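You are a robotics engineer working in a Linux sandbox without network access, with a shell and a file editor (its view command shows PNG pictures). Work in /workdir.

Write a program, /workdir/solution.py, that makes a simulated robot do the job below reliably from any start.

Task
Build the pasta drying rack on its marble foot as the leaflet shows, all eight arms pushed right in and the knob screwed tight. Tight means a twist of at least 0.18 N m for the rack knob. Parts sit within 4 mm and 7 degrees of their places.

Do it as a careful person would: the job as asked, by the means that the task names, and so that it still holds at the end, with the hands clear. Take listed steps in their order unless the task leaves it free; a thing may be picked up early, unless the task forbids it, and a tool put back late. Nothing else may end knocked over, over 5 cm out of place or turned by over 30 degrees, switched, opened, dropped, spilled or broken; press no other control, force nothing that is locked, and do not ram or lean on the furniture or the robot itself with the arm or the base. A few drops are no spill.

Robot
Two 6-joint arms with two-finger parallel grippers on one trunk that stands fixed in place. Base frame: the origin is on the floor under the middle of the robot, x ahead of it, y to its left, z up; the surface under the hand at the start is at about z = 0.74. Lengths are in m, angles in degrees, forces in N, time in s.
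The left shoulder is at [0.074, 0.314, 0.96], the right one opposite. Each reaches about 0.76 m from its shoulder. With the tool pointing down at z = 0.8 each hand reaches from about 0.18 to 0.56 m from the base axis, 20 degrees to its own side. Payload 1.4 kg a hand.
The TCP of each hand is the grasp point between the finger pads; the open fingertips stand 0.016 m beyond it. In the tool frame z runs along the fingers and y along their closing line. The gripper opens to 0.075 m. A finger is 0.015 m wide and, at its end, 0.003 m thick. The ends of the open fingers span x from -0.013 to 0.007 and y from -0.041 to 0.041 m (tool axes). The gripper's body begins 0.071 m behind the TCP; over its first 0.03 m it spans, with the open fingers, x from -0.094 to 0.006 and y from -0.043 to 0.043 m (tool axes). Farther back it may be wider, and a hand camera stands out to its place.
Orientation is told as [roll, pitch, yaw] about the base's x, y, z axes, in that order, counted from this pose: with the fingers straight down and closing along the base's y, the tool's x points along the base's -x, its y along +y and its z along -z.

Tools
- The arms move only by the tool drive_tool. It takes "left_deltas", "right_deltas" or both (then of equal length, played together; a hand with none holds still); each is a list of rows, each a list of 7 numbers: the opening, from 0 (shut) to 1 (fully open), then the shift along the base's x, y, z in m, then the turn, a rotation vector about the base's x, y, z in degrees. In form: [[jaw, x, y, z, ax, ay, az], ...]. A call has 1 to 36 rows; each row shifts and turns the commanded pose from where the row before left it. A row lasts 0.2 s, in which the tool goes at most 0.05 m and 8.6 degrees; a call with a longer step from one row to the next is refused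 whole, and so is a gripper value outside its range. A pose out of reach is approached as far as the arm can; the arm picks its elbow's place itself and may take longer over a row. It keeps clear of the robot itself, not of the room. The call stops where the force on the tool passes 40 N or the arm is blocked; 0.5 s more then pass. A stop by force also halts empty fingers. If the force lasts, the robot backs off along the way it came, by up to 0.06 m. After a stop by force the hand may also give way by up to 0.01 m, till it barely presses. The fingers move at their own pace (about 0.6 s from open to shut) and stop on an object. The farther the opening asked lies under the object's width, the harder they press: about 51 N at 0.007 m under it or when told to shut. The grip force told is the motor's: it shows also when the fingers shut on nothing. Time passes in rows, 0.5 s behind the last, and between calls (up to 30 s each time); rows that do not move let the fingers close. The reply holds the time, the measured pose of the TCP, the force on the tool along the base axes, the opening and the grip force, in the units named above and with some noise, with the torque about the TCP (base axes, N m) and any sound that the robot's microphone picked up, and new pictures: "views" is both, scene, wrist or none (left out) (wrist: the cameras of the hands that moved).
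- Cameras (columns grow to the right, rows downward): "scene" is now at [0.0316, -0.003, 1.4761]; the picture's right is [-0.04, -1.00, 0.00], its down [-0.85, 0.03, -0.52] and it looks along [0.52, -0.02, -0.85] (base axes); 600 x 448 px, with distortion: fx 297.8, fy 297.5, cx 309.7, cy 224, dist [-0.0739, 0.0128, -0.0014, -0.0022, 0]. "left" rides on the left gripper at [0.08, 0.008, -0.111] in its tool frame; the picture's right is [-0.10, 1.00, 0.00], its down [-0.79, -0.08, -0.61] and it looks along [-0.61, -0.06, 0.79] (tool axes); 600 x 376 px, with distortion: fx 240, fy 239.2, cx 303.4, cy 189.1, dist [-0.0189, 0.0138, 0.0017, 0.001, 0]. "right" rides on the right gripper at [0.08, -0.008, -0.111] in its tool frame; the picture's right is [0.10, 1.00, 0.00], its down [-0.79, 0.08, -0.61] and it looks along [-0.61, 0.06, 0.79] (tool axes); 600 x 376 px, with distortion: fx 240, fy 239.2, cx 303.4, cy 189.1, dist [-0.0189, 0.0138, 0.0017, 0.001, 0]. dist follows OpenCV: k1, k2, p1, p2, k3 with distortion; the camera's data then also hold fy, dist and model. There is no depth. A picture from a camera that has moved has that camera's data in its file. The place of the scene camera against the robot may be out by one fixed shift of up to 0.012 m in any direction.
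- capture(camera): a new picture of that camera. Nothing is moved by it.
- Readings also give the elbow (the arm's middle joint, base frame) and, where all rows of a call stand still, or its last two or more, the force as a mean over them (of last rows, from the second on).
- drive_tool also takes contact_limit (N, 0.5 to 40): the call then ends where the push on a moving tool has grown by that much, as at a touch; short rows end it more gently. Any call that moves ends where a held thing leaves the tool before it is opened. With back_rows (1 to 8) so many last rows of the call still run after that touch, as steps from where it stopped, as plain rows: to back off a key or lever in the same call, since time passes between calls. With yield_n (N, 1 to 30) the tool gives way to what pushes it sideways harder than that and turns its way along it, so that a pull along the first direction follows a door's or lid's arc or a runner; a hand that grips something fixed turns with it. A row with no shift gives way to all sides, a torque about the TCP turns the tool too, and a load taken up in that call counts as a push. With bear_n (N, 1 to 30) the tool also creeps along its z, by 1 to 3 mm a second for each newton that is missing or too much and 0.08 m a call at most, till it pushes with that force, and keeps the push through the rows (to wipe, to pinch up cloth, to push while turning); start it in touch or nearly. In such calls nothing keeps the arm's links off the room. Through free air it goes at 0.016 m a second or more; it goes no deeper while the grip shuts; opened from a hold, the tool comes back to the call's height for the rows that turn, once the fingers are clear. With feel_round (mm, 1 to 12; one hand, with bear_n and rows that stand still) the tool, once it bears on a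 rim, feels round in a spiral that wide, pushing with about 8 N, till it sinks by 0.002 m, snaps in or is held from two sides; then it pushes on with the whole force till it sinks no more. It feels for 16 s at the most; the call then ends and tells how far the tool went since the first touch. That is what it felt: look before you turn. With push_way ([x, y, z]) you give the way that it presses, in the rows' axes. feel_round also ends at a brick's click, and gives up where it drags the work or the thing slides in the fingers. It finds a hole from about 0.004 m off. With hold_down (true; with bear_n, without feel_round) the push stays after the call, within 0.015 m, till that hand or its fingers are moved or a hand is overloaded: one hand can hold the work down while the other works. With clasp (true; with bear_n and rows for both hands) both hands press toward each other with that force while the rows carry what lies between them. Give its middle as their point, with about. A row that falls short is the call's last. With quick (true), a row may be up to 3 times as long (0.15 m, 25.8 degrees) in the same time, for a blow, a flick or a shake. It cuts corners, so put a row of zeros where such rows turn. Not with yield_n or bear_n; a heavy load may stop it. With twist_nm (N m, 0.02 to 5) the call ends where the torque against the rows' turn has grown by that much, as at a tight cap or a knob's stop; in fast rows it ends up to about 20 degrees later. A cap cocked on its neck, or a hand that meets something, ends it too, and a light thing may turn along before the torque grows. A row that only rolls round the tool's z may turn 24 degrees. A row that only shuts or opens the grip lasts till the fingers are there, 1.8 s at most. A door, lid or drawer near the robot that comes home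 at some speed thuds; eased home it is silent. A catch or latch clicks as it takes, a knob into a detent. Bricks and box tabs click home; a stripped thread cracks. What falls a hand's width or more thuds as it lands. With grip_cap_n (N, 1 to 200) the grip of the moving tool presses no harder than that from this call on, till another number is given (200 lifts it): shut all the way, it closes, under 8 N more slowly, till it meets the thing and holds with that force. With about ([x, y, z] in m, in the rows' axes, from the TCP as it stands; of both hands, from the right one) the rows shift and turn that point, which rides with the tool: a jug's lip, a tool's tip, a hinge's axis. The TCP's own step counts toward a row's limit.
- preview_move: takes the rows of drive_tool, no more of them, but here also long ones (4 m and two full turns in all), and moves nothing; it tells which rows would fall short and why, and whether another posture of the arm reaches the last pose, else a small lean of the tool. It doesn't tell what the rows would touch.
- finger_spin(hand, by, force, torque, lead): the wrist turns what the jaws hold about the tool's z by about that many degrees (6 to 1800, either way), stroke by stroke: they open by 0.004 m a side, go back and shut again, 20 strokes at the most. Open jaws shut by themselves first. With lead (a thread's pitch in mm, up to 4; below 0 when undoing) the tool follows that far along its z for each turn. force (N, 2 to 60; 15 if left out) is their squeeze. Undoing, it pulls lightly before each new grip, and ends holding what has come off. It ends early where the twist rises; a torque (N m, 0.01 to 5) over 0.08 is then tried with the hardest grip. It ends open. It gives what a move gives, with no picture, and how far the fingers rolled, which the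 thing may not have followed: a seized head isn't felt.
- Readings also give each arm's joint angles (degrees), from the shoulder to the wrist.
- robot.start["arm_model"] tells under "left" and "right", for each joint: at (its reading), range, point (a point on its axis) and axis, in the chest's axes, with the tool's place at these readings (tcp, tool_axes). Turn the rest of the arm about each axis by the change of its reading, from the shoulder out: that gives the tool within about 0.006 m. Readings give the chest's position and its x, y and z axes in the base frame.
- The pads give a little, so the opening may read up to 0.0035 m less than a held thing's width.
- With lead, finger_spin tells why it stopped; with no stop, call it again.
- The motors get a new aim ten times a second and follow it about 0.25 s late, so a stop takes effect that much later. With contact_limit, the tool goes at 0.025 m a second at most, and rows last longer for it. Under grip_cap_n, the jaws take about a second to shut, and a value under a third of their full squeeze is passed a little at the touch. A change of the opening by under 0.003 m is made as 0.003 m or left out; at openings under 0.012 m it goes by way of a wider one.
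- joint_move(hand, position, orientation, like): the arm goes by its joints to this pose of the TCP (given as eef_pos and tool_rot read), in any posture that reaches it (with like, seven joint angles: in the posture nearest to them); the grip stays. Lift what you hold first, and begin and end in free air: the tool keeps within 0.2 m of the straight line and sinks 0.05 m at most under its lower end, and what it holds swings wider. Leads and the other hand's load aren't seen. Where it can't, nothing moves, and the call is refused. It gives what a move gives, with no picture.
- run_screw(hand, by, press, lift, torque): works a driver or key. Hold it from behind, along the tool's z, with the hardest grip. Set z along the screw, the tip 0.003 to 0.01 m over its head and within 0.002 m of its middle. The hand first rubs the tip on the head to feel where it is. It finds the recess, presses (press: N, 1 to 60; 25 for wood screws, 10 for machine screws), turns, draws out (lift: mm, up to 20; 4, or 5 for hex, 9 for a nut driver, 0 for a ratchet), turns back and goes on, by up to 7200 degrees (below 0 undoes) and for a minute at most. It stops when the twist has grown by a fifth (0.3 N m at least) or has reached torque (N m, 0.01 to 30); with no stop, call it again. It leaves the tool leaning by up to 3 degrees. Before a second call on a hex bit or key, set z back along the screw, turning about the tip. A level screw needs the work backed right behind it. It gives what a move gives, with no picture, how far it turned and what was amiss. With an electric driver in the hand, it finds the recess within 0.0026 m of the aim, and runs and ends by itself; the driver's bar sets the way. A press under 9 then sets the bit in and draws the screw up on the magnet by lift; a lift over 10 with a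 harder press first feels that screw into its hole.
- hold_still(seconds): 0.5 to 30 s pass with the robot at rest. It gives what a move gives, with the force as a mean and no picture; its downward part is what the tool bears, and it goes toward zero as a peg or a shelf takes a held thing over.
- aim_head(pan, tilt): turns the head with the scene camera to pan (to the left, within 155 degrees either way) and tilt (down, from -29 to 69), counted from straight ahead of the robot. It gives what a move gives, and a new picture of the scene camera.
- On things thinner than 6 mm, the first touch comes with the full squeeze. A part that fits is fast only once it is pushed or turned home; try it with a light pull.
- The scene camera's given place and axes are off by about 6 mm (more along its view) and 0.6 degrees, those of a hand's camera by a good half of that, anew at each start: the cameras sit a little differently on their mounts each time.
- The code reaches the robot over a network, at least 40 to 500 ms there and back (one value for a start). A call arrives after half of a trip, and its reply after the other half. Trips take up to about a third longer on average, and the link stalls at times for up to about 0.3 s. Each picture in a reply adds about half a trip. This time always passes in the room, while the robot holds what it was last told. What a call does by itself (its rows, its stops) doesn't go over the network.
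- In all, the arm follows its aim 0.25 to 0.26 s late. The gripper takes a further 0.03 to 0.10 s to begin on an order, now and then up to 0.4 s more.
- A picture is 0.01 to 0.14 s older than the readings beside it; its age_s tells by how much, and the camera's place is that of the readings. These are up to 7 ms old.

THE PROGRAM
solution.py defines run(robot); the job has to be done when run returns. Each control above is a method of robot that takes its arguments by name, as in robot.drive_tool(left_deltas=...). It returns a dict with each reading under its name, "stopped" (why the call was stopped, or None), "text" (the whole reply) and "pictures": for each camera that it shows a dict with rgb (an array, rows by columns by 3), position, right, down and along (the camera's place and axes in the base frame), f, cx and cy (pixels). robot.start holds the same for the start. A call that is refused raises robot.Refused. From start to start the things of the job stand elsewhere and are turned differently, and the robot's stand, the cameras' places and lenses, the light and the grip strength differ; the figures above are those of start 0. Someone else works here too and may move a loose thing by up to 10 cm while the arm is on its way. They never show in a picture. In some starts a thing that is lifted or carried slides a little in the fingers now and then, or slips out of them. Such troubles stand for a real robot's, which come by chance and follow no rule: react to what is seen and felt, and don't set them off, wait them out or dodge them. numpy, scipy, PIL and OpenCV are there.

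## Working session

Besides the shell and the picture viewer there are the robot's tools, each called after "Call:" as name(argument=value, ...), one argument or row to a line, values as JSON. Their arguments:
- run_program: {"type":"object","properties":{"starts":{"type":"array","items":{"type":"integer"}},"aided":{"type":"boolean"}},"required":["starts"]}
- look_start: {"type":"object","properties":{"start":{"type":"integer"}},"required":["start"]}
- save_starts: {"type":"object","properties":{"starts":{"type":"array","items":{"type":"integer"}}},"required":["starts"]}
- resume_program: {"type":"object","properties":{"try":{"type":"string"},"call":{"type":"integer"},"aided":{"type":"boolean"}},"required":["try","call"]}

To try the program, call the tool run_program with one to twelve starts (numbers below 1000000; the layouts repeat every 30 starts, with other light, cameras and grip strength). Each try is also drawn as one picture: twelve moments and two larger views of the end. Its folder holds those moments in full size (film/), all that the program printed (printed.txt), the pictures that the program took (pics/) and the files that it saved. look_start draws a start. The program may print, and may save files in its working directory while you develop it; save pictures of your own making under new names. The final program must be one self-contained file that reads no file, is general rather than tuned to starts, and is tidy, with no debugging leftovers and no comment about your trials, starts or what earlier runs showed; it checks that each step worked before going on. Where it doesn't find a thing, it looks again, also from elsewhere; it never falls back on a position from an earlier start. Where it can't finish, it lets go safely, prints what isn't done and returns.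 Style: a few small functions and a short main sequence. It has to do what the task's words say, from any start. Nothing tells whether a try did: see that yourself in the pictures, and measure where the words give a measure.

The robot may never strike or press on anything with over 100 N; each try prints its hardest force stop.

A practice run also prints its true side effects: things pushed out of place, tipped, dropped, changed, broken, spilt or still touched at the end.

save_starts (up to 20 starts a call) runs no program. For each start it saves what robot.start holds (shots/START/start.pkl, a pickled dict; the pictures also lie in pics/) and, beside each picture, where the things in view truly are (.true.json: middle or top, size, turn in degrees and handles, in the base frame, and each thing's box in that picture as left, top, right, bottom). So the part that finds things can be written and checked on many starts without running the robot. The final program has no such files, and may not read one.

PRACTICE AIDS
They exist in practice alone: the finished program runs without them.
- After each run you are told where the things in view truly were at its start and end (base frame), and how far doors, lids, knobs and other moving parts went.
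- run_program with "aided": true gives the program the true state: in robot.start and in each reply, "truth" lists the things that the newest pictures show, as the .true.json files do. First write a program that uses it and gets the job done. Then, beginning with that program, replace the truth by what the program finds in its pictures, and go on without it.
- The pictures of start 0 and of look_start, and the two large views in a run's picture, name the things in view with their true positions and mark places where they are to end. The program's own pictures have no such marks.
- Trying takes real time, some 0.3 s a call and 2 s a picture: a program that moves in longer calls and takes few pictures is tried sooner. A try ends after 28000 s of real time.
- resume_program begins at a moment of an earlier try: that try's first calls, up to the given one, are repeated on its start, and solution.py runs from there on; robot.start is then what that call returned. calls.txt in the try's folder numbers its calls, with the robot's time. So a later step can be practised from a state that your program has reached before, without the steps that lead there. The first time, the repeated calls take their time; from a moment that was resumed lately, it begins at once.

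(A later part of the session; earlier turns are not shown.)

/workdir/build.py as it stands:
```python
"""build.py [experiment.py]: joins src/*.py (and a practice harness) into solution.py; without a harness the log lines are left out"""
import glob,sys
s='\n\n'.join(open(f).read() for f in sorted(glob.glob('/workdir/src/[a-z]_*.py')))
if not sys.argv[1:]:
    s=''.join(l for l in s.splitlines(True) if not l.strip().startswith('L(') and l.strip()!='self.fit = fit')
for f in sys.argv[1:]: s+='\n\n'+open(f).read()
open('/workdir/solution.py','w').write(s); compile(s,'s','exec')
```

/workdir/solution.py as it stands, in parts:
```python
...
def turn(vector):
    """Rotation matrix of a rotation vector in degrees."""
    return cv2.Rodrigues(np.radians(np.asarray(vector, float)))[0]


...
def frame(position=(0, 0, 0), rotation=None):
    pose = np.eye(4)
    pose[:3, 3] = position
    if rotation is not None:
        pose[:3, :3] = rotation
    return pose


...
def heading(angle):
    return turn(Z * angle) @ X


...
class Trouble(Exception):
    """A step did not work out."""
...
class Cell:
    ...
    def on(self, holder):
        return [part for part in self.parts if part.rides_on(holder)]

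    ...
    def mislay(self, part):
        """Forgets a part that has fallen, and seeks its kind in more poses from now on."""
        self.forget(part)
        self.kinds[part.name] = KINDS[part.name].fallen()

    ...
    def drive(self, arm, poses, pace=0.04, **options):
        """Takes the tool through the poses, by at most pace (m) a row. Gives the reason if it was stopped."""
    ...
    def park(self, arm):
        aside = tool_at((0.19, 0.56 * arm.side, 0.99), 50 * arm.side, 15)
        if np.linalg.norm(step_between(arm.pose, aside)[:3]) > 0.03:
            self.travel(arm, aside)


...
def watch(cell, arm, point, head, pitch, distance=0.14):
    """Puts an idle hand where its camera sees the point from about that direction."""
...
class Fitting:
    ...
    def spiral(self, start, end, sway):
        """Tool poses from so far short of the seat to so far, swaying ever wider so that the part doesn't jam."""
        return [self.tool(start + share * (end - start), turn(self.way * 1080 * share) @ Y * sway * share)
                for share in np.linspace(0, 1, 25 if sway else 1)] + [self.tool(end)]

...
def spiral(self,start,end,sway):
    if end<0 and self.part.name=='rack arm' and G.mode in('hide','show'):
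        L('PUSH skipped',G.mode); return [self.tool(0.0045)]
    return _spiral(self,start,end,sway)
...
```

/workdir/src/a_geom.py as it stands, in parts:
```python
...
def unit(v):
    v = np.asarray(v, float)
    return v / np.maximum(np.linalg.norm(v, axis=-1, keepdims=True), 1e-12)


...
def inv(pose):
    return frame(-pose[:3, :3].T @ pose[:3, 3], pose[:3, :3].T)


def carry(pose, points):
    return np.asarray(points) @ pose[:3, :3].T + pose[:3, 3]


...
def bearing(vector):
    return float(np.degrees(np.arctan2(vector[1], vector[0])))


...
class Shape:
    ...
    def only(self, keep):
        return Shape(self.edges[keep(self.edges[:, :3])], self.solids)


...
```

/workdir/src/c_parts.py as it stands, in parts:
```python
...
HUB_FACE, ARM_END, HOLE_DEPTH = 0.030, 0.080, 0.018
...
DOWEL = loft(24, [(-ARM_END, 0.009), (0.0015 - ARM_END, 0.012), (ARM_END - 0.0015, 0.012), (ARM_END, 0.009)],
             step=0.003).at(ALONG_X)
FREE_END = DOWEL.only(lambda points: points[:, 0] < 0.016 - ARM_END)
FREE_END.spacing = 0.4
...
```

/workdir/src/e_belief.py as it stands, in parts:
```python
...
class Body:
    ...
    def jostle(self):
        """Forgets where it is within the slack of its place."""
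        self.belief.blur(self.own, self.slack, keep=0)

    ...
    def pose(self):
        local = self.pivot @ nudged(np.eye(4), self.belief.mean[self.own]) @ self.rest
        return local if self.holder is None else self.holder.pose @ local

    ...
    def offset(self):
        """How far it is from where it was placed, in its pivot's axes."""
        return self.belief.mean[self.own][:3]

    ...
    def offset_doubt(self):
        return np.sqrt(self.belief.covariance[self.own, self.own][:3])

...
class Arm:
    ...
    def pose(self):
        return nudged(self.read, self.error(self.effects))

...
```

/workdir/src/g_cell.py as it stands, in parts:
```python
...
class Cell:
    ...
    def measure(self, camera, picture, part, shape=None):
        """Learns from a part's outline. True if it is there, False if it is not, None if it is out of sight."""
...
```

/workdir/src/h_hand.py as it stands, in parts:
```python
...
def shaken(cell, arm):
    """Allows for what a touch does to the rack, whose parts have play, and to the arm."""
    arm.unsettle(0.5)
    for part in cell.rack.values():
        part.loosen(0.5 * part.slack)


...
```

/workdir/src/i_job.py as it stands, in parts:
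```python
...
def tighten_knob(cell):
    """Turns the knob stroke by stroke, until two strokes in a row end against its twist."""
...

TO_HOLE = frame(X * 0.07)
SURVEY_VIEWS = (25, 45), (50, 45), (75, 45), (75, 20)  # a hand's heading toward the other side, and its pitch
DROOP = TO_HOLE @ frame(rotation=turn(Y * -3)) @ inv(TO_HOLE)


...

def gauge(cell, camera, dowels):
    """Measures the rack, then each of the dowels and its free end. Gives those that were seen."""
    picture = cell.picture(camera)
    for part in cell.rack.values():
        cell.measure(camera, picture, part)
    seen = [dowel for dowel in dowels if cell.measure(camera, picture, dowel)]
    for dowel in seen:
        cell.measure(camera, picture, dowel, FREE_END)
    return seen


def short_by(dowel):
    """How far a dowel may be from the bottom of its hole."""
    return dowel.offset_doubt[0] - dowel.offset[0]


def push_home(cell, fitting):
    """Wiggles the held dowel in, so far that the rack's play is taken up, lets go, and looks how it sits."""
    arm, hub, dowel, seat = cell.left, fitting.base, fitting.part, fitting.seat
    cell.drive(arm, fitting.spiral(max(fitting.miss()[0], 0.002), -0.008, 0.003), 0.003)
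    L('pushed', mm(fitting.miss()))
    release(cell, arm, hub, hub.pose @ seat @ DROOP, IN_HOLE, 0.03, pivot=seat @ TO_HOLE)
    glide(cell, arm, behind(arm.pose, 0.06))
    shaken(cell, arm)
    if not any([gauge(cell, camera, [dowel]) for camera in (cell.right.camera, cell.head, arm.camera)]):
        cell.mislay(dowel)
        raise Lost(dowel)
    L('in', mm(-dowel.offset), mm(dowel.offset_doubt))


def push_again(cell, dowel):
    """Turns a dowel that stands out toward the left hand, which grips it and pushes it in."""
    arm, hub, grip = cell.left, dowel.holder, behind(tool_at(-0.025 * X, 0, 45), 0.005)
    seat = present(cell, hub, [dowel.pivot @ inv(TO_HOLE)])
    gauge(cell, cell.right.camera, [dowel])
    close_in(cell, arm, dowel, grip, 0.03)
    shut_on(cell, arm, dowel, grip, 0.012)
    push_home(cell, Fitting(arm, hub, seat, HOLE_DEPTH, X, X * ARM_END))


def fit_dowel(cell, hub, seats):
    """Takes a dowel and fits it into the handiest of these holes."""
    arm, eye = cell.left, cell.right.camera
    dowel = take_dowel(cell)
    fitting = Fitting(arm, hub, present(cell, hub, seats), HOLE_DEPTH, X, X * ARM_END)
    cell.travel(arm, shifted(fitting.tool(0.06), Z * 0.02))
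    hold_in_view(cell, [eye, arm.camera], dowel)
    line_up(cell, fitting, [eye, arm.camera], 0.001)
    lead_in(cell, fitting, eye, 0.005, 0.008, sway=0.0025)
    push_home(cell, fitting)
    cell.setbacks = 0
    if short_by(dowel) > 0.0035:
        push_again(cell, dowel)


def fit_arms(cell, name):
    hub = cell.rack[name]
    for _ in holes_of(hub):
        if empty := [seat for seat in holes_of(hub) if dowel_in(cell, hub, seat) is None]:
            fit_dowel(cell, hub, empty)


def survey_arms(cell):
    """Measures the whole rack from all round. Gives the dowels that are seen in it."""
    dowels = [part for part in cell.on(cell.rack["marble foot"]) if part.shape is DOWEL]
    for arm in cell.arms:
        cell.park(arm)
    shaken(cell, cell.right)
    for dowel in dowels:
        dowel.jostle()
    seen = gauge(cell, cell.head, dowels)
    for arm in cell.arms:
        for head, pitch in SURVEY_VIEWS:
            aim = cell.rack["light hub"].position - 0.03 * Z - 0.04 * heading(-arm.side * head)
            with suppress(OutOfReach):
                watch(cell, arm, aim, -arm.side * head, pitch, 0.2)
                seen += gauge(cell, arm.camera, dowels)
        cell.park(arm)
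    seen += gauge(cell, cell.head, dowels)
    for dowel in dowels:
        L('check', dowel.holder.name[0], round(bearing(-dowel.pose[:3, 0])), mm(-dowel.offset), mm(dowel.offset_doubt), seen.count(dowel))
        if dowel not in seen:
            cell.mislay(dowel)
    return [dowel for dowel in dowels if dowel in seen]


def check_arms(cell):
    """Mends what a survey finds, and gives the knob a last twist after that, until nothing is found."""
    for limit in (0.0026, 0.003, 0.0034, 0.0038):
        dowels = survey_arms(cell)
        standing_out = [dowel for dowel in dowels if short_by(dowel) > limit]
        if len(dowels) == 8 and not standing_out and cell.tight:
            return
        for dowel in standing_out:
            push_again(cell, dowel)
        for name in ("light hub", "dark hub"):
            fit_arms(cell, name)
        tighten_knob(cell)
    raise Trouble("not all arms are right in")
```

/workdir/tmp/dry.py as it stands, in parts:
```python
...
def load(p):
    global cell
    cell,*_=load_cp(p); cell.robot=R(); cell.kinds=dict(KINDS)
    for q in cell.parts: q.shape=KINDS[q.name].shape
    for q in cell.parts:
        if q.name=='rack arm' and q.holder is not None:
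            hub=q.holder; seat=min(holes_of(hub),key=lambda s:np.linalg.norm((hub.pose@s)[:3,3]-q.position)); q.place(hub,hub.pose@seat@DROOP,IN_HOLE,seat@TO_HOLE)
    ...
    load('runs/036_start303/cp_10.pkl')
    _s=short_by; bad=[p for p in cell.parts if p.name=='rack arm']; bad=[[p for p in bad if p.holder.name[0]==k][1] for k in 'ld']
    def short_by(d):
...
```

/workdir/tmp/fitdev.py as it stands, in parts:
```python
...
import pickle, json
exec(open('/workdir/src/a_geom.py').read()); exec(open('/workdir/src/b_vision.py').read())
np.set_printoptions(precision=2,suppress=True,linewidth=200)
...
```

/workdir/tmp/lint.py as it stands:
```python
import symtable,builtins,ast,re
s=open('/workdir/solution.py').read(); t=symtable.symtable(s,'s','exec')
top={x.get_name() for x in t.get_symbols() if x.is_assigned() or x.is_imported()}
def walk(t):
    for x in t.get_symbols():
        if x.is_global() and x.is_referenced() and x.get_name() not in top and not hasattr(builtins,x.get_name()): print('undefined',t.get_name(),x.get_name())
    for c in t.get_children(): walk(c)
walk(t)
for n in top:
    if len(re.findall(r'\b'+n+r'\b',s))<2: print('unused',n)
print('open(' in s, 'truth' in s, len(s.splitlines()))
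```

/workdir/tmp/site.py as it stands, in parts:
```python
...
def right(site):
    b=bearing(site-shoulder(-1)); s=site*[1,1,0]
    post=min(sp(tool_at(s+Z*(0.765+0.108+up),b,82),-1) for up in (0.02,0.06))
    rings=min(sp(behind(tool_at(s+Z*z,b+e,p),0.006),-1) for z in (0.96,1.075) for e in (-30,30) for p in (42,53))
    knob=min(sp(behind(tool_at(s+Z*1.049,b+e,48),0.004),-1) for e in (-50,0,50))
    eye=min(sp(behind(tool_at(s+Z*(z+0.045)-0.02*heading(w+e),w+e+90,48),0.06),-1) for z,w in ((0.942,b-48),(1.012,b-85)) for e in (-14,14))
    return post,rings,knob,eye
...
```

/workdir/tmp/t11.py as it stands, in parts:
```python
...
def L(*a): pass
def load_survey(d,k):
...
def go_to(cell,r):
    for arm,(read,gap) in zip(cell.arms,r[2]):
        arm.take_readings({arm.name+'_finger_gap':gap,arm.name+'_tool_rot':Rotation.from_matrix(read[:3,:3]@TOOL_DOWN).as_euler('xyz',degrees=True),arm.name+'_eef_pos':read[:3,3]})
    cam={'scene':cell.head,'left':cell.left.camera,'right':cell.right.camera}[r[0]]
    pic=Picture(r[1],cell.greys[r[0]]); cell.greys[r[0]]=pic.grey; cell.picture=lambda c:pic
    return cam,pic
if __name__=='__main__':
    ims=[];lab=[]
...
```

View /workdir/tmp/a.png

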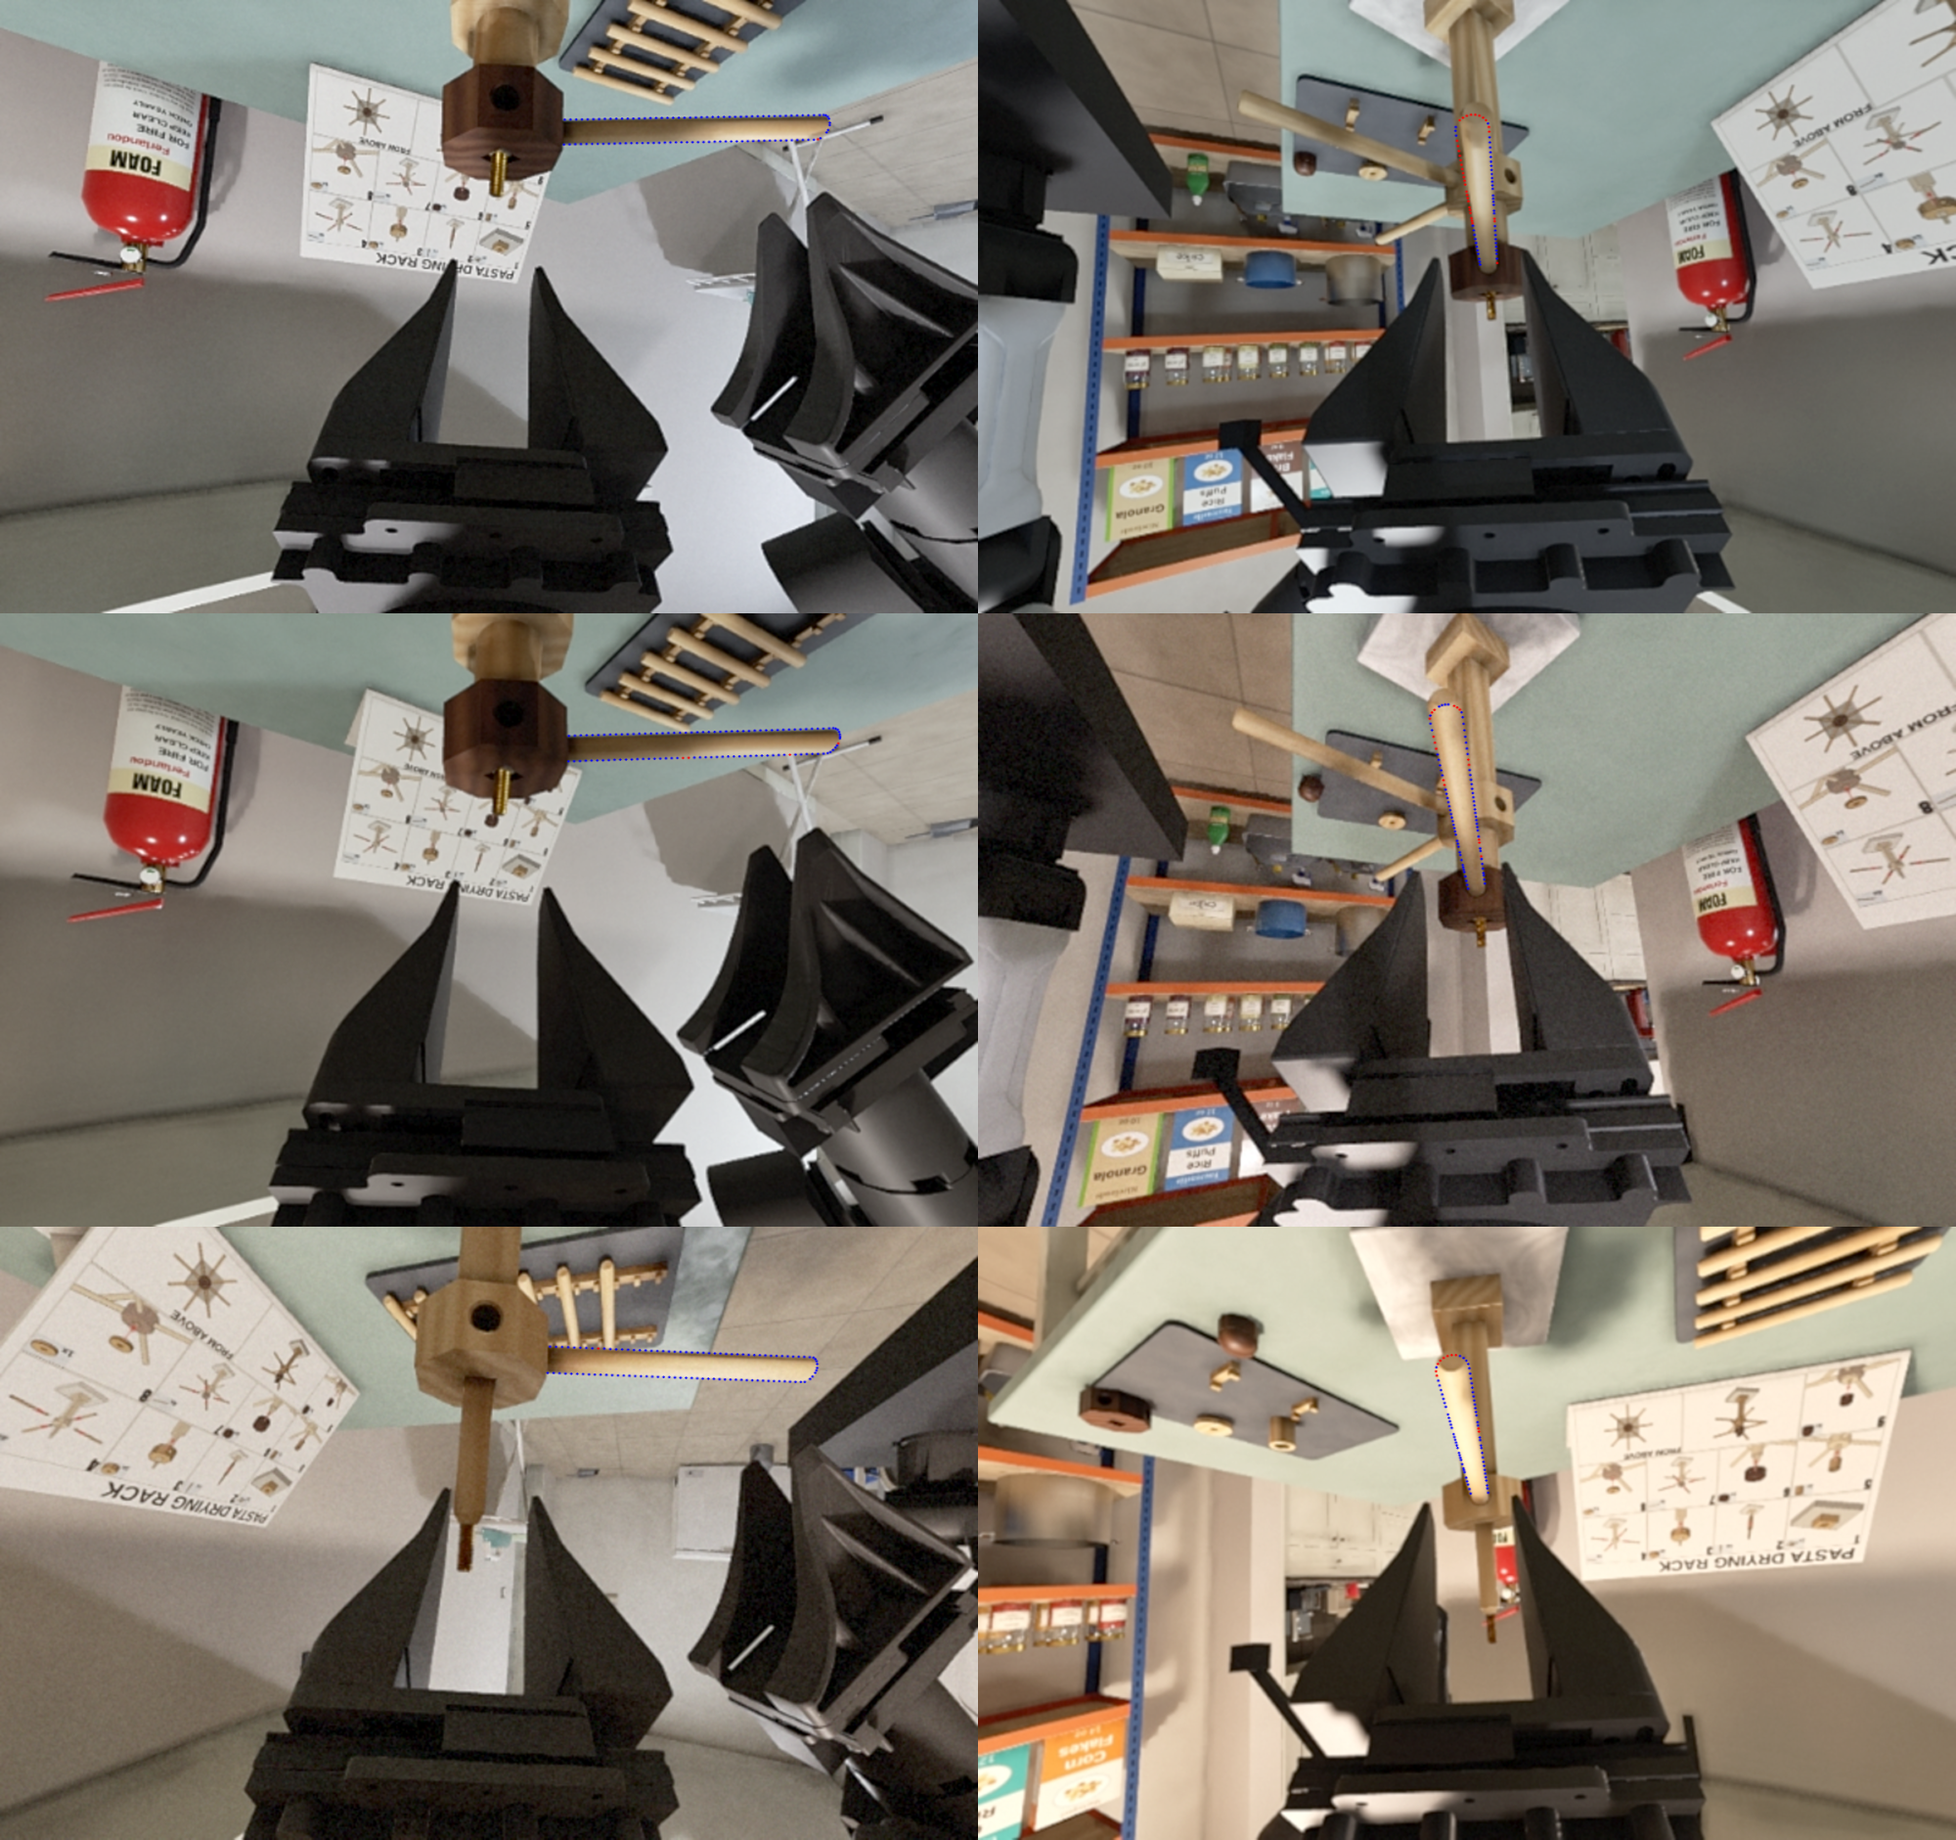

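```bash
cd /workdir && cat > tmp/t12.py <<'E'
__name__='x'
exec(open('tmp/t11.py').read())
__name__='__main__'
from multiprocessing import Pool
SIDES=DOWEL.only(lambda p:p[:,0]>0.012-ARM_END)
def one(job):
    d,k=job
    cell,rec,dowels,true=load_survey(d,k); B=cell.belief
    shaken(cell,cell.right); [p.jostle() for p in dowels]
    V=[];keep=[]
    for r in rec:
        cam,pic=go_to(cell,r)
        for part in cell.rack.values(): cell.measure(cam,pic,part)
        seen=[p for p in dowels if cell.measure(cam,pic,p,SIDES)]
        row=[]
        for p in dowels:
            m,c=B.mean.copy(),B.covariance.copy(); s0=p.offset_doubt[0]; o0=-p.offset[0]
            ok=p in seen and cell.measure(cam,pic,p,FREE_END)
            rel=inv(cam.pose)@p.pose; end=carry(rel,-X*ARM_END)
            row.append((bool(ok),-1000*p.offset[0],1000*p.offset_doubt[0],1000*s0,1000*o0,cell.fit.quality,cell.fit.count,unit(end)@rel[:3,0],np.linalg.norm(end)))
            B.mean,B.covariance=m,c
        V.append(row)
    return d,k,true,[p.holder.name[0]+str(round(bearing(-p.pose[:3,0]))) for p in dowels],np.array(V,float)
jobs=[(f[:f.index('/survey')],int(f[-5])) for f in sorted(glob.glob('runs/042_*/survey*.pkl'))]
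with Pool(2) as p: R=p.map(one,jobs,1)
pickle.dump(R,open('tmp/votes.pkl','wb'))
for d,k,true,names,V in R:
    for j in range(8):
        if true[j]>2.2: print(d[-4:],k,names[j],'%.1f'%true[j],' '.join('%4.1f~%.1f'%(v[1],v[2]) if v[0] else '   -    ' for v in V[:,j]),'| prior %.1f~%.1f'%(V[-1,j,4],V[-1,j,3]))
E
export OMP_NUM_THREADS=1 OPENBLAS_NUM_THREADS=1; time python3 tmp/t12.py
```

```text
1036 1 d-149 5.5  1.6~2.1  5.9~0.7  5.3~0.9  3.8~1.4  4.1~1.4  4.4~1.1  5.4~0.8  5.8~0.6  5.7~0.6  3.6~1.1 | prior 0.7~2.7
1038 1 d34 5.0  0.7~2.5    -      6.2~1.1  6.6~0.7  6.5~0.7    -        -        -        -      0.7~2.5 | prior 0.2~2.7
1039 1 d122 4.8  5.6~0.9  5.3~1.0  4.3~1.4  5.5~0.8  5.1~0.8  5.4~0.8  4.2~1.3    -        -      5.5~0.7 | prior 1.1~2.8
1042 1 l-116 4.7 -0.6~1.6  2.9~1.3  1.9~1.9  1.0~2.4  1.3~2.3  5.4~0.7  1.0~2.1    -        -     -0.6~1.3 | prior 0.1~2.8
1043 1 d117 3.0  5.4~0.8  4.9~0.8  4.0~1.4  3.4~1.0  4.6~0.8  4.4~0.9  3.6~1.3  2.0~1.9  1.6~2.3  4.8~0.7 | prior 0.9~2.6
1044 1 d-154 4.7  3.3~1.3  4.4~0.7  4.8~0.8  3.6~1.3  4.0~1.3  2.5~1.2  4.9~0.8    -      5.0~0.6  3.0~0.9 | prior 0.3~2.8
1050 1 d-148 4.3  4.7~1.3  5.7~0.7  5.6~0.9 -0.3~1.8  4.0~1.5  4.5~1.2  5.4~0.8  5.5~0.6  5.0~0.6  3.7~1.0 | prior 0.5~2.7
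1052 1 d-59 2.7  1.8~2.3  0.4~2.6    -        -        -      3.0~1.2  3.6~0.7  3.7~0.6  3.4~0.6  3.0~1.4 | prior 0.3~2.9
1055 1 l160 4.5  2.5~1.6  5.3~1.7  5.2~0.7 -0.2~0.7 -1.9~1.0  4.4~0.6  5.4~0.6    -        -      2.3~1.0 | prior 0.2~2.8
1055 1 d27 3.9  1.3~2.5    -      3.9~1.3  4.9~0.8  4.8~0.8    -        -      2.1~1.8  1.7~1.7  3.5~1.6 | prior 0.3~2.8
1055 2 l-109 5.1  4.3~1.4  3.2~1.4  1.5~2.0  0.4~2.5  0.5~2.4  5.1~0.6  5.2~0.9    -        -        -     | prior 0.0~2.8
1057 1 l-113 4.9  3.2~1.7  3.8~1.3  2.5~1.9  0.9~2.4  1.0~2.3  5.8~0.7  0.2~2.8    -        -     -1.6~1.3 | prior 0.4~2.8
1059 1 l164 4.3  2.2~1.6  5.1~1.5  5.0~0.7  5.0~0.6  4.9~0.6  2.6~0.6  4.6~0.6  4.4~0.9  5.1~0.7  1.8~1.2 | prior 0.1~2.8
1061 1 l170 5.6  4.2~1.7  5.1~1.3  5.4~0.7  7.8~0.7  7.7~0.7  6.3~0.6  6.1~0.6  6.2~0.8  6.3~0.8  1.9~1.6 | prior 0.6~2.7
1061 1 d-57 4.8  1.9~2.3  0.2~2.7    -        -      1.6~2.5  3.5~1.0  4.7~0.7  5.5~0.6  5.2~0.6  1.7~2.1 | prior 0.1~2.8
1061 2 l-4 6.2    -        -      0.8~2.5  3.4~1.9    -        -      1.5~2.3  2.3~1.4  1.8~1.9    -     | prior 0.0~2.7
1061 2 d132 4.8  3.8~1.2  2.0~1.6  4.5~1.2  5.9~0.7  6.0~0.6  5.2~0.7  5.1~1.1    -        -      3.6~1.0 | prior 0.5~2.7
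1061 3 l-8 6.0    -        -      1.1~2.5  3.1~1.9    -      0.5~2.1  3.7~1.4 -1.2~1.1  5.4~0.9    -     | prior 0.0~2.7
real	0m44.339s
user	1m27.128s
sys	0m0.258s
```

```bash
cd /workdir && cat > tmp/t13.py <<'E'
import pickle,numpy as np
np.set_printoptions(precision=1,suppress=True,linewidth=200)
R=pickle.load(open('tmp/votes.pkl','rb'))
def wq(z,w,q):
    o=np.argsort(z); c=np.cumsum(w[o]); return z[o][np.searchsorted(c,q*c[-1])]
def agg(v,mode):
    v=v[v[:,0]>0]
    if not len(v): return 9
    est,s,s0,o0=v[:,1:5].T; w=1/s**2-1/s0**2+1e-6; z=o0+(est-o0)/(w*s**2)
    if mode=='wmed': return wq(z,w,.5)
    if mode=='wq65': return wq(z,w,.65)
    if mode=='raw': return wq(est,1/s**2,.5)
    if mode=='raw65': return wq(est,1/s**2,.65)
    if mode=='rawmean': return (est/s**2).sum()/(1/s**2).sum()
    if mode=='wmean': return (z*w).sum()/w.sum()
    if mode=='med3': return np.median(est[np.argsort(s)[:3]])
    if mode=='med4': return np.median(est[np.argsort(s)[:4]])
    if mode=='med5': return np.median(est[np.argsort(s)[:5]])
for mode in('wmed','wq65','raw','raw65','rawmean','wmean','med3','med4','med5'):
    E=np.array([[agg(V[:,j],mode) for j in range(8)] for *_,V in R]); T=np.array([r[2] for r in R]); N=np.array([r[3] for r in R])
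    inn,out=T<1.5,T>2.5; o=np.argsort(E[inn])[-6:]
    print('%-8s in %.2f±%.2f top'%(mode,E[inn].mean(),E[inn].std()),E[inn][o],N[inn][o],'out low',np.sort(E[out])[:6],T[out][np.argsort(E[out])[:3]])
S=np.array([[min(v[2] if v[0] else 9 for v in V[:,j]) for j in range(8)] for *_,V in R]); o=np.argsort(S.ravel())[-12:]; print(S.ravel()[o],N.ravel()[o],T.ravel()[o])
E
python3 tmp/t13.py; grep -h -A14 "TROUBLE" runs/042_start1061/log.txt | grep -v "^--" | head -0; grep -n "TROUBLE" runs/042_*/log.txt | cut -c1-260
```

```text
wmed     in 1.22±0.41 top [1.9 2.  2.  2.1 2.2 2.3] ['d-144' 'd32' 'l-13' 'd21' 'l166' 'd110'] out low [3.5 3.8 4.6 5.1 5.1 5.1] [6.2 2.7 4.5]
wq65     in 1.39±0.37 top [2.2 2.2 2.3 2.3 2.3 2.7] ['d-146' 'd21' 'd122' 'd110' 'l166' 'd-144'] out low [3.5 3.8 5.1 5.2 5.3 5.3] [6.2 2.7 3. ]
raw      in 1.13±0.38 top [1.8 1.8 1.9 1.9 2.  2.1] ['l70' 'd32' 'd21' 'l-13' 'd110' 'l166'] out low [2.3 2.9 3.6 3.7 3.8 4.4] [6.2 4.7 2.7]
raw65    in 1.26±0.37 top [2.  2.1 2.1 2.1 2.3 2.5] ['d21' 'd110' 'd-146' 'd122' 'l166' 'd-144'] out low [2.3 3.6 4.8 4.8 4.9 5. ] [6.2 2.7 3.9]
rawmean  in 1.02±0.37 top [1.7 1.8 1.8 1.9 1.9 2. ] ['d123' 'd32' 'd-144' 'l168' 'd110' 'l166'] out low [2.1 2.7 2.9 3.3 3.4 3.6] [6.2 6.  4.7]
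wmean    in 1.15±0.40 top [1.9 2.  2.  2.  2.1 2.2] ['d123' 'd-144' 'l168' 'd32' 'l166' 'd110'] out low [3.6 3.6 3.6 3.7 3.9 4.5] [4.5 4.7 6. ]
med3     in 1.14±0.44 top [1.9 1.9 2.1 2.1 2.1 2.5] ['l166' 'd123' 'd110' 'd-146' 'd122' 'd-144'] out low [2.3 2.9 3.6 3.7 3.8 4.6] [6.2 4.7 2.7]
med4     in 1.09±0.41 top [1.7 1.7 1.8 2.1 2.1 2.1] ['l166' 'd30' 'd32' 'l166' 'd110' 'd-144'] out low [1.2 2.1 3.4 3.5 3.5 4.3] [4.7 6.2 6. ]
med5     in 1.06±0.42 top [1.7 1.7 1.8 1.9 2.  2. ] ['d30' 'd-144' 'd32' 'd21' 'l166' 'd110'] out low [1.8 1.9 3.1 3.2 3.4 3.9] [6.2 4.7 6. ]
[0.8 0.8 0.8 0.8 0.8 0.8 0.8 0.8 0.9 0.9 0.9 1.4] ['l-15' 'd114' 'l-19' 'l-22' 'l-12' 'd119' 'd23' 'l-13' 'l-11' 'l-8' 'd21' 'l-4'] [ 1.1  0.4  1.   0.2  0.7 -0.1  0.9  1.3  1.3  6.   0.7  6.2]
runs/042_start1042/log.txt:1580:[614 1022s] TROUBLE Lost('the rack knob is not where it was') ['set_knob', 'bring_over_post', 'take', 'pick_up', 'close_in', 'confirm']
runs/042_start1043/log.txt:382:[172 370s] TROUBLE Trouble('the rack arm caught on the way in') ['fit_arms', 'fit_dowel', 'fit_dowel', 'lead_in']
runs/042_start1044/log.txt:1306:[523 820s] TROUBLE Trouble('the rack arm could not be lined up') ['fit_arms', 'fit_dowel', 'fit_dowel', 'line_up']
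runs/042_start1061/log.txt:844:[358 742s] TROUBLE Lost('the wooden spacer is not where it was') ['slip_on', 'bring_over_post', 'take', 'pick_up', 'close_in', 'confirm']
runs/042_start1061/log.txt:2355:[882 1862s] TROUBLE Lost('the rack arm is not where it was') ['check_arms', 'push_again', 'push_again', 'close_in', 'confirm']
```

```bash
cd /workdir && python3 - <<'E'
def sub(f,a,b):
    s=open(f).read(); assert s.count(a)==1,(f,a,s.count(a)); open(f,'w').write(s.replace(a,b))
sub('src/c_parts.py','''FREE_END = DOWEL.only(''','''SHAFT = DOWEL.only(lambda points: points[:, 0] > 0.012 - ARM_END)
FREE_END = DOWEL.only(''')
f='src/i_job.py'
s=open(f).read()
a,b=s.index('def gauge('),s.index('def push_home(')
s=s[:a]+'''def gauge(cell, camera, dowel):
    """Measures the rack, a dowel in it, and that dowel's free end. Tells whether the dowel was seen."""
    picture = cell.picture(camera)
    seen = [cell.measure(camera, picture, part) for part in (*cell.rack.values(), dowel)][-1]
    if seen:
        cell.measure(camera, picture, dowel, FREE_END)
    return seen


'''+s[b:]
s=s.replace("gauge(cell, camera, [dowel])","gauge(cell, camera, dowel)").replace("gauge(cell, cell.right.camera, [dowel])","gauge(cell, cell.right.camera, dowel)")
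s=s.replace("    if short_by(dowel) > 0.0035:\n","    if dowel.offset_doubt[0] - dowel.offset[0] > 0.0035:\n")
s=s[:s.index('def survey_arms(')]+'''def vote(cell, camera, picture, dowel):
    """How far its free end in this picture says that a dowel stands out, times the weight of that, and the weight.
    The belief is left as it was, since one wrong edge would mislead the pictures that follow."""
    def weighted():
        return np.array([-dowel.offset[0], 1]) / dowel.offset_doubt[0] ** 2
    kept = cell.belief.mean.copy(), cell.belief.covariance.copy()
    cell.measure(camera, picture, dowel, FREE_END)
    after = weighted()
    cell.belief.mean, cell.belief.covariance = kept
    return after - weighted()


def all_round(cell):
    """Brings one camera after the other to a view of the rack."""
    for arm in cell.arms:
        cell.park(arm)
    yield cell.head
    for arm in cell.arms:
        for head, pitch in SURVEY_VIEWS:
            aim = cell.rack["light hub"].position - 0.03 * Z - 0.04 * heading(-arm.side * head)
            with suppress(OutOfReach):
                watch(cell, arm, aim, -arm.side * head, pitch, 0.2)
                yield arm.camera
        cell.park(arm)
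    yield cell.head


def survey_arms(cell):
    """Measures the rack from all round. Tells for each dowel that is seen in it how far it stands out."""
    dowels, votes = [part for part in cell.on(cell.rack["marble foot"]) if part.shape is DOWEL], {}
    shaken(cell, cell.right)
    for dowel in dowels:
        dowel.jostle()
    for camera in all_round(cell):
        picture = cell.picture(camera)
        for part in cell.rack.values():
            cell.measure(camera, picture, part)
        for dowel in [dowel for dowel in dowels if cell.measure(camera, picture, dowel, SHAFT)]:
            votes[dowel] = votes.get(dowel, UNSEEN_END) + vote(cell, camera, picture, dowel)
    for dowel in dowels:
        if dowel not in votes:
            cell.mislay(dowel)
    return {dowel: total / weight for dowel, (total, weight) in votes.items()}


def check_arms(cell):
    """Mends what a survey finds, and gives the knob a last twist after that, until nothing is found."""
    for limit in (0.0028, 0.003, 0.0033, 0.0036):
        depths = survey_arms(cell)
        L('check', [(dowel.holder.name[0], round(bearing(-dowel.pose[:3, 0])), round(1000 * out, 1)) for dowel, out in depths.items()])
        standing_out = [dowel for dowel, out in depths.items() if out > limit]
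        if len(depths) == 8 and not standing_out and cell.tight:
            return
        for dowel in standing_out:
            push_again(cell, dowel)
        for name in ("light hub", "dark hub"):
            fit_arms(cell, name)
        tighten_knob(cell)
    raise Trouble("not all arms are right in")
'''
s=s.replace('''DROOP = TO_HOLE @ frame(rotation=turn(Y * -3)) @ inv(TO_HOLE)
''','').replace('''TO_HOLE = frame(X * 0.07)
''','''TO_HOLE = frame(X * 0.07)
DROOP = TO_HOLE @ frame(rotation=turn(Y * -3)) @ inv(TO_HOLE)
UNSEEN_END = np.array([0.005, 1]) / 0.005 ** 2  # a faint vote that it stands out
''')
open(f,'w').write(s)
E
cat > tmp/t14.py <<'E'
__name__='x'
exec(open('tmp/t11.py').read())
__name__='__main__'
from multiprocessing import Pool
def one(job):
    global all_round
    cell,rec,dowels,true=load_survey(*job)
    all_round=lambda cell:(go_to(cell,r)[0] for r in rec)
    res=survey_arms(cell); return [(t,1000*res.get(d,9)) for d,t in zip(dowels,true)]
jobs=[(f[:f.index('/survey')],int(f[-5])) for f in sorted(glob.glob('runs/042_*/survey*.pkl'))]
with Pool(2) as p: R=np.array(p.map(one,jobs,1)).reshape(-1,2)
inn=R[:,0]<2; print(inn.sum(),np.sort(R[inn,1])[-8:],(~inn).sum(),np.sort(R[~inn,1]))
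E
sed -i 's/^    _s=short_by; bad=/    _s=survey_arms; bad=/; /def short_by(d):/,/return _s(d)/d; s/^    check_arms(cell)/    def survey_arms(c):\n        r=_s(c)\n        while bad: r[bad.pop()]=0.005\n        return r\n    check_arms(cell)/' tmp/dry.py
export OMP_NUM_THREADS=1 OPENBLAS_NUM_THREADS=1; python3 tmp/t14.py; timeout 500 python3 tmp/dry.py 2>&1 | cut -c1-160 | tail -16; python3 build.py && python3 tmp/lint.py; awk 'length>120' solution.py; grep -n "L(" solution.py | head
```

```text
158 [1.88 1.89 1.91 1.99 1.99 2.03 2.13 2.18] 18 [3.57 3.61 3.62 3.75 3.99 4.54 4.66 4.73 4.93 5.01 5.15 5.26 5.49 5.63 5.77 5.78 6.85 6.92]
line up (21.0 0.0) (-0.0 0.0 -0.0 | 0.0 -0.0 0.0)
to go 0.005 (5.0 0.0)
pushed (-8.0 0.0)
in (-0.0 -0.0 -0.0) (0.7 0.3 0.3)
5
check [('d', 33, np.float64(0.0)), ('d', -147, 5.0), ('d', 123, np.float64(0.0)), ('d', -57, np.float64(0.0)), ('l', -104, 5.0), ('l', 166, np.float64(0.0)), ('
pushed (-8.0 0.0)
in (-0.0 -0.0 -0.0) (0.8 0.3 0.3)
pushed (-8.0 0.0)
in (-0.0 -0.0 -0.0) (0.8 0.3 0.3)
start (0.0 0.0 -0.0 | 0.0 0.0 -0.0)
stroke 10 torque 0
start (0.0 0.0 -0.0 | 0.0 0.0 -0.0)
stroke 5 torque 0
knob gap 0.0005084131190259585
check [('l', -97, np.float64(0.0)), ('d', -52, np.float64(0.0)), ('d', 128, np.float64(0.0)), ('d', 38, np.float64(0.0)), ('d', -142, np.float64(0.0)), ('l', 17
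False False 1854
```

```bash
cd /workdir && python3 - <<'E'
def sub(f,a,b):
    s=open(f).read(); assert s.count(a)==1,(f,a,s.count(a)); open(f,'w').write(s.replace(a,b))
f='src/i_job.py'
s=open(f).read()
s=s[:s.index('def check_arms(')]+'''def check_arms(cell):
    """Fills any empty hole, makes sure of the knob, and surveys the rack. After mending, all this is done anew."""
    for name in ("light hub", "dark hub"):
        fit_arms(cell, name)
    tighten_knob(cell)
    surveyed = survey_arms(cell)
    L('check', [(dowel.holder.name[0], round(bearing(-dowel.pose[:3, 0])), round(1000 * float(out), 1)) for dowel, out in surveyed.items()])
    standing_out = [dowel for dowel, out in surveyed.items() if out > 0.0028 + 0.0002 * cell.setbacks]
    for dowel in standing_out:
        push_again(cell, dowel)
    if standing_out or len(surveyed) < 8:
        raise Trouble("not all arms are right in")
'''
open(f,'w').write(s)
sub(f,'''    arm, hub, dowel, seat = cell.left, fitting.base, fitting.part, fitting.seat
    cell.drive(arm, fitting.spiral(''','''    arm, hub, dowel, seat, cell.tight = cell.left, fitting.base, fitting.part, fitting.seat, False
    cell.drive(arm, fitting.spiral(''')
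E
sed -i 's/^    check_arms(cell)/    persist(cell,check_arms)/' tmp/dry.py
export OMP_NUM_THREADS=1 OPENBLAS_NUM_THREADS=1; timeout 500 python3 tmp/dry.py 2>&1 | cut -c1-160 | tail -12; python3 build.py && python3 tmp/lint.py; awk 'length>120' solution.py; head -40 solution.py; sed -n '/^# -* the arms$/,/^# -* the job$/p' solution.py | sed -n '1,8p;72,200p'; for s in 1038 1044 1055; do grep -E "stroke|=== step 1[01]" runs/042_start$s/log.txt | tail -8 | cut -c1-110; done
```

```text
check [('d', 33, 0.0), ('d', -147, 5.0), ('d', 123, 0.0), ('d', -57, 0.0), ('l', -104, 5.0), ('l', 166, 0.0), ('l', 76, 0.0), ('l', -14, 0.1)]
pushed (-8.0 0.0)
in (-0.0 -0.0 -0.0) (0.8 0.3 0.3)
pushed (-8.0 0.0)
in (-0.0 -0.0 -0.0) (0.8 0.3 0.3)
TROUBLE Trouble('not all arms are right in') ['check_arms']
start (0.0 0.0 -0.0 | 0.0 0.0 -0.0)
stroke 10 torque 0
start (0.0 0.0 -0.0 | 0.0 0.0 -0.0)
stroke 5 torque 0
knob gap 0.0005084131190259585
check [('l', -97, 0.0), ('d', -52, 0.0), ('d', 128, 0.0), ('d', 38, 0.0), ('d', -142, 0.0), ('l', 173, 0.0), ('l', 83, 0.0), ('l', -7, 0.1)]
False False 1852
from contextlib import suppress
from copy import copy
from itertools import product

import cv2
import numpy as np
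from scipy.spatial import ConvexHull
from scipy.spatial.distance import cdist
from scipy.spatial.transform import Rotation

# ---------------------------------------------------------------- geometry

X, Y, Z = np.eye(3)
TOOL_DOWN = np.diag([-1.0, 1.0, -1.0])


def unit(v):
    v = np.asarray(v, float)
    return v / np.maximum(np.linalg.norm(v, axis=-1, keepdims=True), 1e-12)


def turn(vector):
    """Rotation matrix of a rotation vector in degrees."""
    return cv2.Rodrigues(np.radians(np.asarray(vector, float)))[0]


def turn_of(matrix):
    return Rotation.from_matrix(matrix[:3, :3]).as_rotvec(degrees=True)


def frame(position=(0, 0, 0), rotation=None):
    pose = np.eye(4)
    pose[:3, 3] = position
    if rotation is not None:
        pose[:3, :3] = rotation
    return pose


def standing(x, y, z, yaw):
    return frame((x, y, z), turn(Z * yaw))
# ---------------------------------------------------------------- the arms

TO_HOLE = frame(X * 0.07)
DROOP = TO_HOLE @ frame(rotation=turn(Y * -3)) @ inv(TO_HOLE)
UNSEEN_END = np.array([0.005, 1]) / 0.005 ** 2  # a faint vote that it stands out
SURVEY_VIEWS = (25, 45), (50, 45), (75, 45), (75, 20)  # a hand's heading toward the other side, and its pitch


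    head = bearing((hub.pose @ seat)[:3, 0])
    options = [(400 * far + abs(pitch - 48) - 200 * up, [pose], pose)
               for far, pitch, up in product((0.07, 0.1, 0.13, 0.16), (48, 56, 64), (0.045, 0.02, 0))
               for pose in [behind(tool_at(hub.position + Z * up, head + 90, pitch), far)]]
    cell.right.jaw = 0.4
    cell.travel(cell.right, cheapest(cell, cell.right, options, gap=0.03, margin=0.008))
    cell.confirm([cell.right.camera], hub, cell.rack["rack post"], cell.rack["marble foot"])
    return seat


def gauge(cell, camera, dowel):
    """Measures the rack, a dowel in it, and that dowel's free end. Tells whether the dowel was seen."""
    picture = cell.picture(camera)
    seen = [cell.measure(camera, picture, part) for part in (*cell.rack.values(), dowel)][-1]
    if seen:
        cell.measure(camera, picture, dowel, FREE_END)
    return seen


def push_home(cell, fitting):
    """Wiggles the held dowel in, so far that the rack's play is taken up, lets go, and looks how it sits."""
    arm, hub, dowel, seat, cell.tight = cell.left, fitting.base, fitting.part, fitting.seat, False
    cell.drive(arm, fitting.spiral(max(fitting.miss()[0], 0.002), -0.008, 0.003), 0.003)
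    release(cell, arm, hub, hub.pose @ seat @ DROOP, IN_HOLE, 0.03, pivot=seat @ TO_HOLE)
    glide(cell, arm, behind(arm.pose, 0.06))
    shaken(cell, arm)
    if not any([gauge(cell, camera, dowel) for camera in (cell.right.camera, cell.head, arm.camera)]):
        cell.mislay(dowel)
        raise Lost(dowel)


def push_again(cell, dowel):
    """Turns a dowel that stands out toward the left hand, which grips it and pushes it in."""
    arm, hub, grip = cell.left, dowel.holder, behind(tool_at(-0.025 * X, 0, 45), 0.005)
    seat = present(cell, hub, [dowel.pivot @ inv(TO_HOLE)])
    gauge(cell, cell.right.camera, dowel)
    close_in(cell, arm, dowel, grip, 0.03)
    shut_on(cell, arm, dowel, grip, 0.012)
    push_home(cell, Fitting(arm, hub, seat, HOLE_DEPTH, X, X * ARM_END))


def fit_dowel(cell, hub, seats):
    """Takes a dowel and fits it into the handiest of these holes."""
    arm, eye = cell.left, cell.right.camera
    dowel = take_dowel(cell)
    fitting = Fitting(arm, hub, present(cell, hub, seats), HOLE_DEPTH, X, X * ARM_END)
    cell.travel(arm, shifted(fitting.tool(0.06), Z * 0.02))
    hold_in_view(cell, [eye, arm.camera], dowel)
    line_up(cell, fitting, [eye, arm.camera], 0.001)
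    lead_in(cell, fitting, eye, 0.005, 0.008, sway=0.0025)
    push_home(cell, fitting)
    cell.setbacks = 0
    if dowel.offset_doubt[0] - dowel.offset[0] > 0.0035:
        push_again(cell, dowel)


def fit_arms(cell, name):
    hub = cell.rack[name]
    for _ in holes_of(hub):
        if empty := [seat for seat in holes_of(hub) if dowel_in(cell, hub, seat) is None]:
            fit_dowel(cell, hub, empty)


def vote(cell, camera, picture, dowel):
    """How far its free end in this picture says that a dowel stands out, times the weight of that, and the weight.
    The belief is left as it was, since one wrong edge would mislead the pictures that follow."""
    def weighted():
        return np.array([-dowel.offset[0], 1]) / dowel.offset_doubt[0] ** 2
    kept = cell.belief.mean.copy(), cell.belief.covariance.copy()
    cell.measure(camera, picture, dowel, FREE_END)
    after = weighted()
    cell.belief.mean, cell.belief.covariance = kept
    return after - weighted()


def all_round(cell):
    """Brings one camera after the other to a view of the rack."""
    for arm in cell.arms:
        cell.park(arm)
    yield cell.head
    for arm in cell.arms:
        for head, pitch in SURVEY_VIEWS:
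            aim = cell.rack["light hub"].position - 0.03 * Z - 0.04 * heading(-arm.side * head)
            with suppress(OutOfReach):
                watch(cell, arm, aim, -arm.side * head, pitch, 0.2)
                yield arm.camera
        cell.park(arm)
    yield cell.head


def survey_arms(cell):
    """Measures the rack from all round. Tells for each dowel that is seen in it how far it stands out."""
    dowels, votes = [part for part in cell.on(cell.rack["marble foot"]) if part.shape is DOWEL], {}
    shaken(cell, cell.right)
    for dowel in dowels:
        dowel.jostle()
    for camera in all_round(cell):
        picture = cell.picture(camera)
        for part in cell.rack.values():
            cell.measure(camera, picture, part)
        for dowel in [dowel for dowel in dowels if cell.measure(camera, picture, dowel, SHAFT)]:
            votes[dowel] = votes.get(dowel, UNSEEN_END) + vote(cell, camera, picture, dowel)
    for dowel in dowels:
        if dowel not in votes:
            cell.mislay(dowel)
    return {dowel: total / weight for dowel, (total, weight) in votes.items()}


def check_arms(cell):
    """Fills any empty hole, makes sure of the knob, and surveys the rack. After mending, all this is done anew."""
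    for name in ("light hub", "dark hub"):
        fit_arms(cell, name)
    tighten_knob(cell)
    surveyed = survey_arms(cell)
    standing_out = [dowel for dowel, out in surveyed.items() if out > 0.0028 + 0.0002 * cell.setbacks]
    for dowel in standing_out:
        push_again(cell, dowel)
    if standing_out or len(surveyed) < 8:
        raise Trouble("not all arms are right in")


# ---------------------------------------------------------------- the job
[724 1382s] stroke 100 None [0.01, 0.01, 0.08]
[729 1394s] stroke 99 None [-0.01, -0.05, 0.05]
[735 1408s] stroke 99 None [0.0, 0.08, 0.08]
[740 1420s] stroke 62 stopped in row 14 (right hand): the torque grew by the amount asked; the commanded pose 
[745 1429s] stroke 3 stopped in row 4 (right hand): the torque grew by the amount asked; the commanded pose is
[749 1432s] === step 11 checking the arms
[814 1587s] stroke 5 stopped in row 3 (right hand): the torque grew by the amount asked; the commanded pose is
[819 1597s] stroke 3 stopped in row 4 (right hand): the torque grew by the amount asked; the commanded pose is
[778 1240s] stroke 100 None [0.02, -0.08, 0.01]
[783 1251s] stroke 100 None [-0.02, -0.15, 0.07]
[788 1262s] stroke 100 None [0.02, -0.05, 0.02]
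[793 1273s] stroke 49 stopped in row 12 (right hand): the torque grew by the amount asked; the commanded pose 
[798 1281s] stroke 2 stopped in row 3 (right hand): the torque grew by the amount asked; the commanded pose is
[802 1284s] === step 11 checking the arms
[892 1467s] stroke 5 stopped in row 3 (right hand): the torque grew by the amount asked; the commanded pose is
[897 1474s] stroke 4 stopped in row 4 (right hand): the torque grew by the amount asked; the commanded pose is
[797 1381s] stroke 100 None [0.01, -0.04, 0.03]
[802 1393s] stroke 57 stopped in row 13 (right hand): the torque grew by the amount asked; the commanded pose 
[807 1401s] stroke 2 stopped in row 3 (right hand): the torque grew by the amount asked; the commanded pose is
[811 1404s] === step 11 checking the arms
[877 1553s] stroke 5 stopped in row 3 (right hand): the torque grew by the amount asked; the commanded pose is
[882 1561s] stroke 4 stopped in row 3 (right hand): the torque grew by the amount asked; the commanded pose is
[974 1761s] stroke 4 stopped in row 3 (right hand): the torque grew by the amount asked; the commanded pose is
[979 1769s] stroke 3 stopped in row 4 (right hand): the torque grew by the amount asked; the commanded pose is
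```

```bash
cd /workdir && cat build.py | head -30; head -3 src/a_geom.py; python3 - <<'E'
def sub(f,a,b):
    s=open(f).read(); assert s.count(a)==1,(f,a,s.count(a)); open(f,'w').write(s.replace(a,b))
sub('src/i_job.py','''    arm, hub, dowel, seat, cell.tight = cell.left, fitting.base, fitting.part, fitting.seat, False
''','''    arm, hub, dowel, seat = cell.left, fitting.base, fitting.part, fitting.seat
    cell.tight = False
''')
sub('src/i_job.py','''def fit_arms(cell, name):
''','''def fit_arms(cell, name):
    """Fills the empty holes of a hub."""
''')
s=open('src/a_geom.py').read()
if not s.startswith('"""'):
    open('src/a_geom.py','w').write('''"""Builds the pasta drying rack.

Outlines of the parts are fitted to the pictures, and one Kalman filter keeps the parts' poses together with the errors
of the arms and cameras. The right hand stacks the post, hubs, spacer, washer and knob, and turns the rack; the left
hand fits the dowels that are the rack's arms. Whichever hand is idle watches. Lengths are in m, angles in degrees.
"""
'''+s)
E
python3 build.py && python3 tmp/lint.py; awk 'length>120' solution.py; python3 -c "
import solution; print(len(solution.STEPS))"; head -9 solution.py; grep -nE "\bL\(|\bG\.|open\(|truth|pickle" solution.py
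```

```text
"""build.py [experiment.py]: joins src/*.py (and a practice harness) into solution.py; without a harness the log lines are left out"""
import glob,sys
s='\n\n'.join(open(f).read() for f in sorted(glob.glob('/workdir/src/[a-z]_*.py')))
if not sys.argv[1:]:
    s=''.join(l for l in s.splitlines(True) if not l.strip().startswith('L(') and l.strip()!='self.fit = fit')
for f in sys.argv[1:]: s+='\n\n'+open(f).read()
open('/workdir/solution.py','w').write(s); compile(s,'s','exec')
from contextlib import suppress
from copy import copy
from itertools import product
False False 1860
12
"""Builds the pasta drying rack.

Outlines of the parts are fitted to the pictures, and one Kalman filter keeps the parts' poses together with the errors
of the arms and cameras. The right hand stacks the post, hubs, spacer, washer and knob, and turns the rack; the left
hand fits the dowels that are the rack's arms. Whichever hand is idle watches. Lengths are in m, angles in degrees.
"""
from contextlib import suppress
from copy import copy
from itertools import product
```

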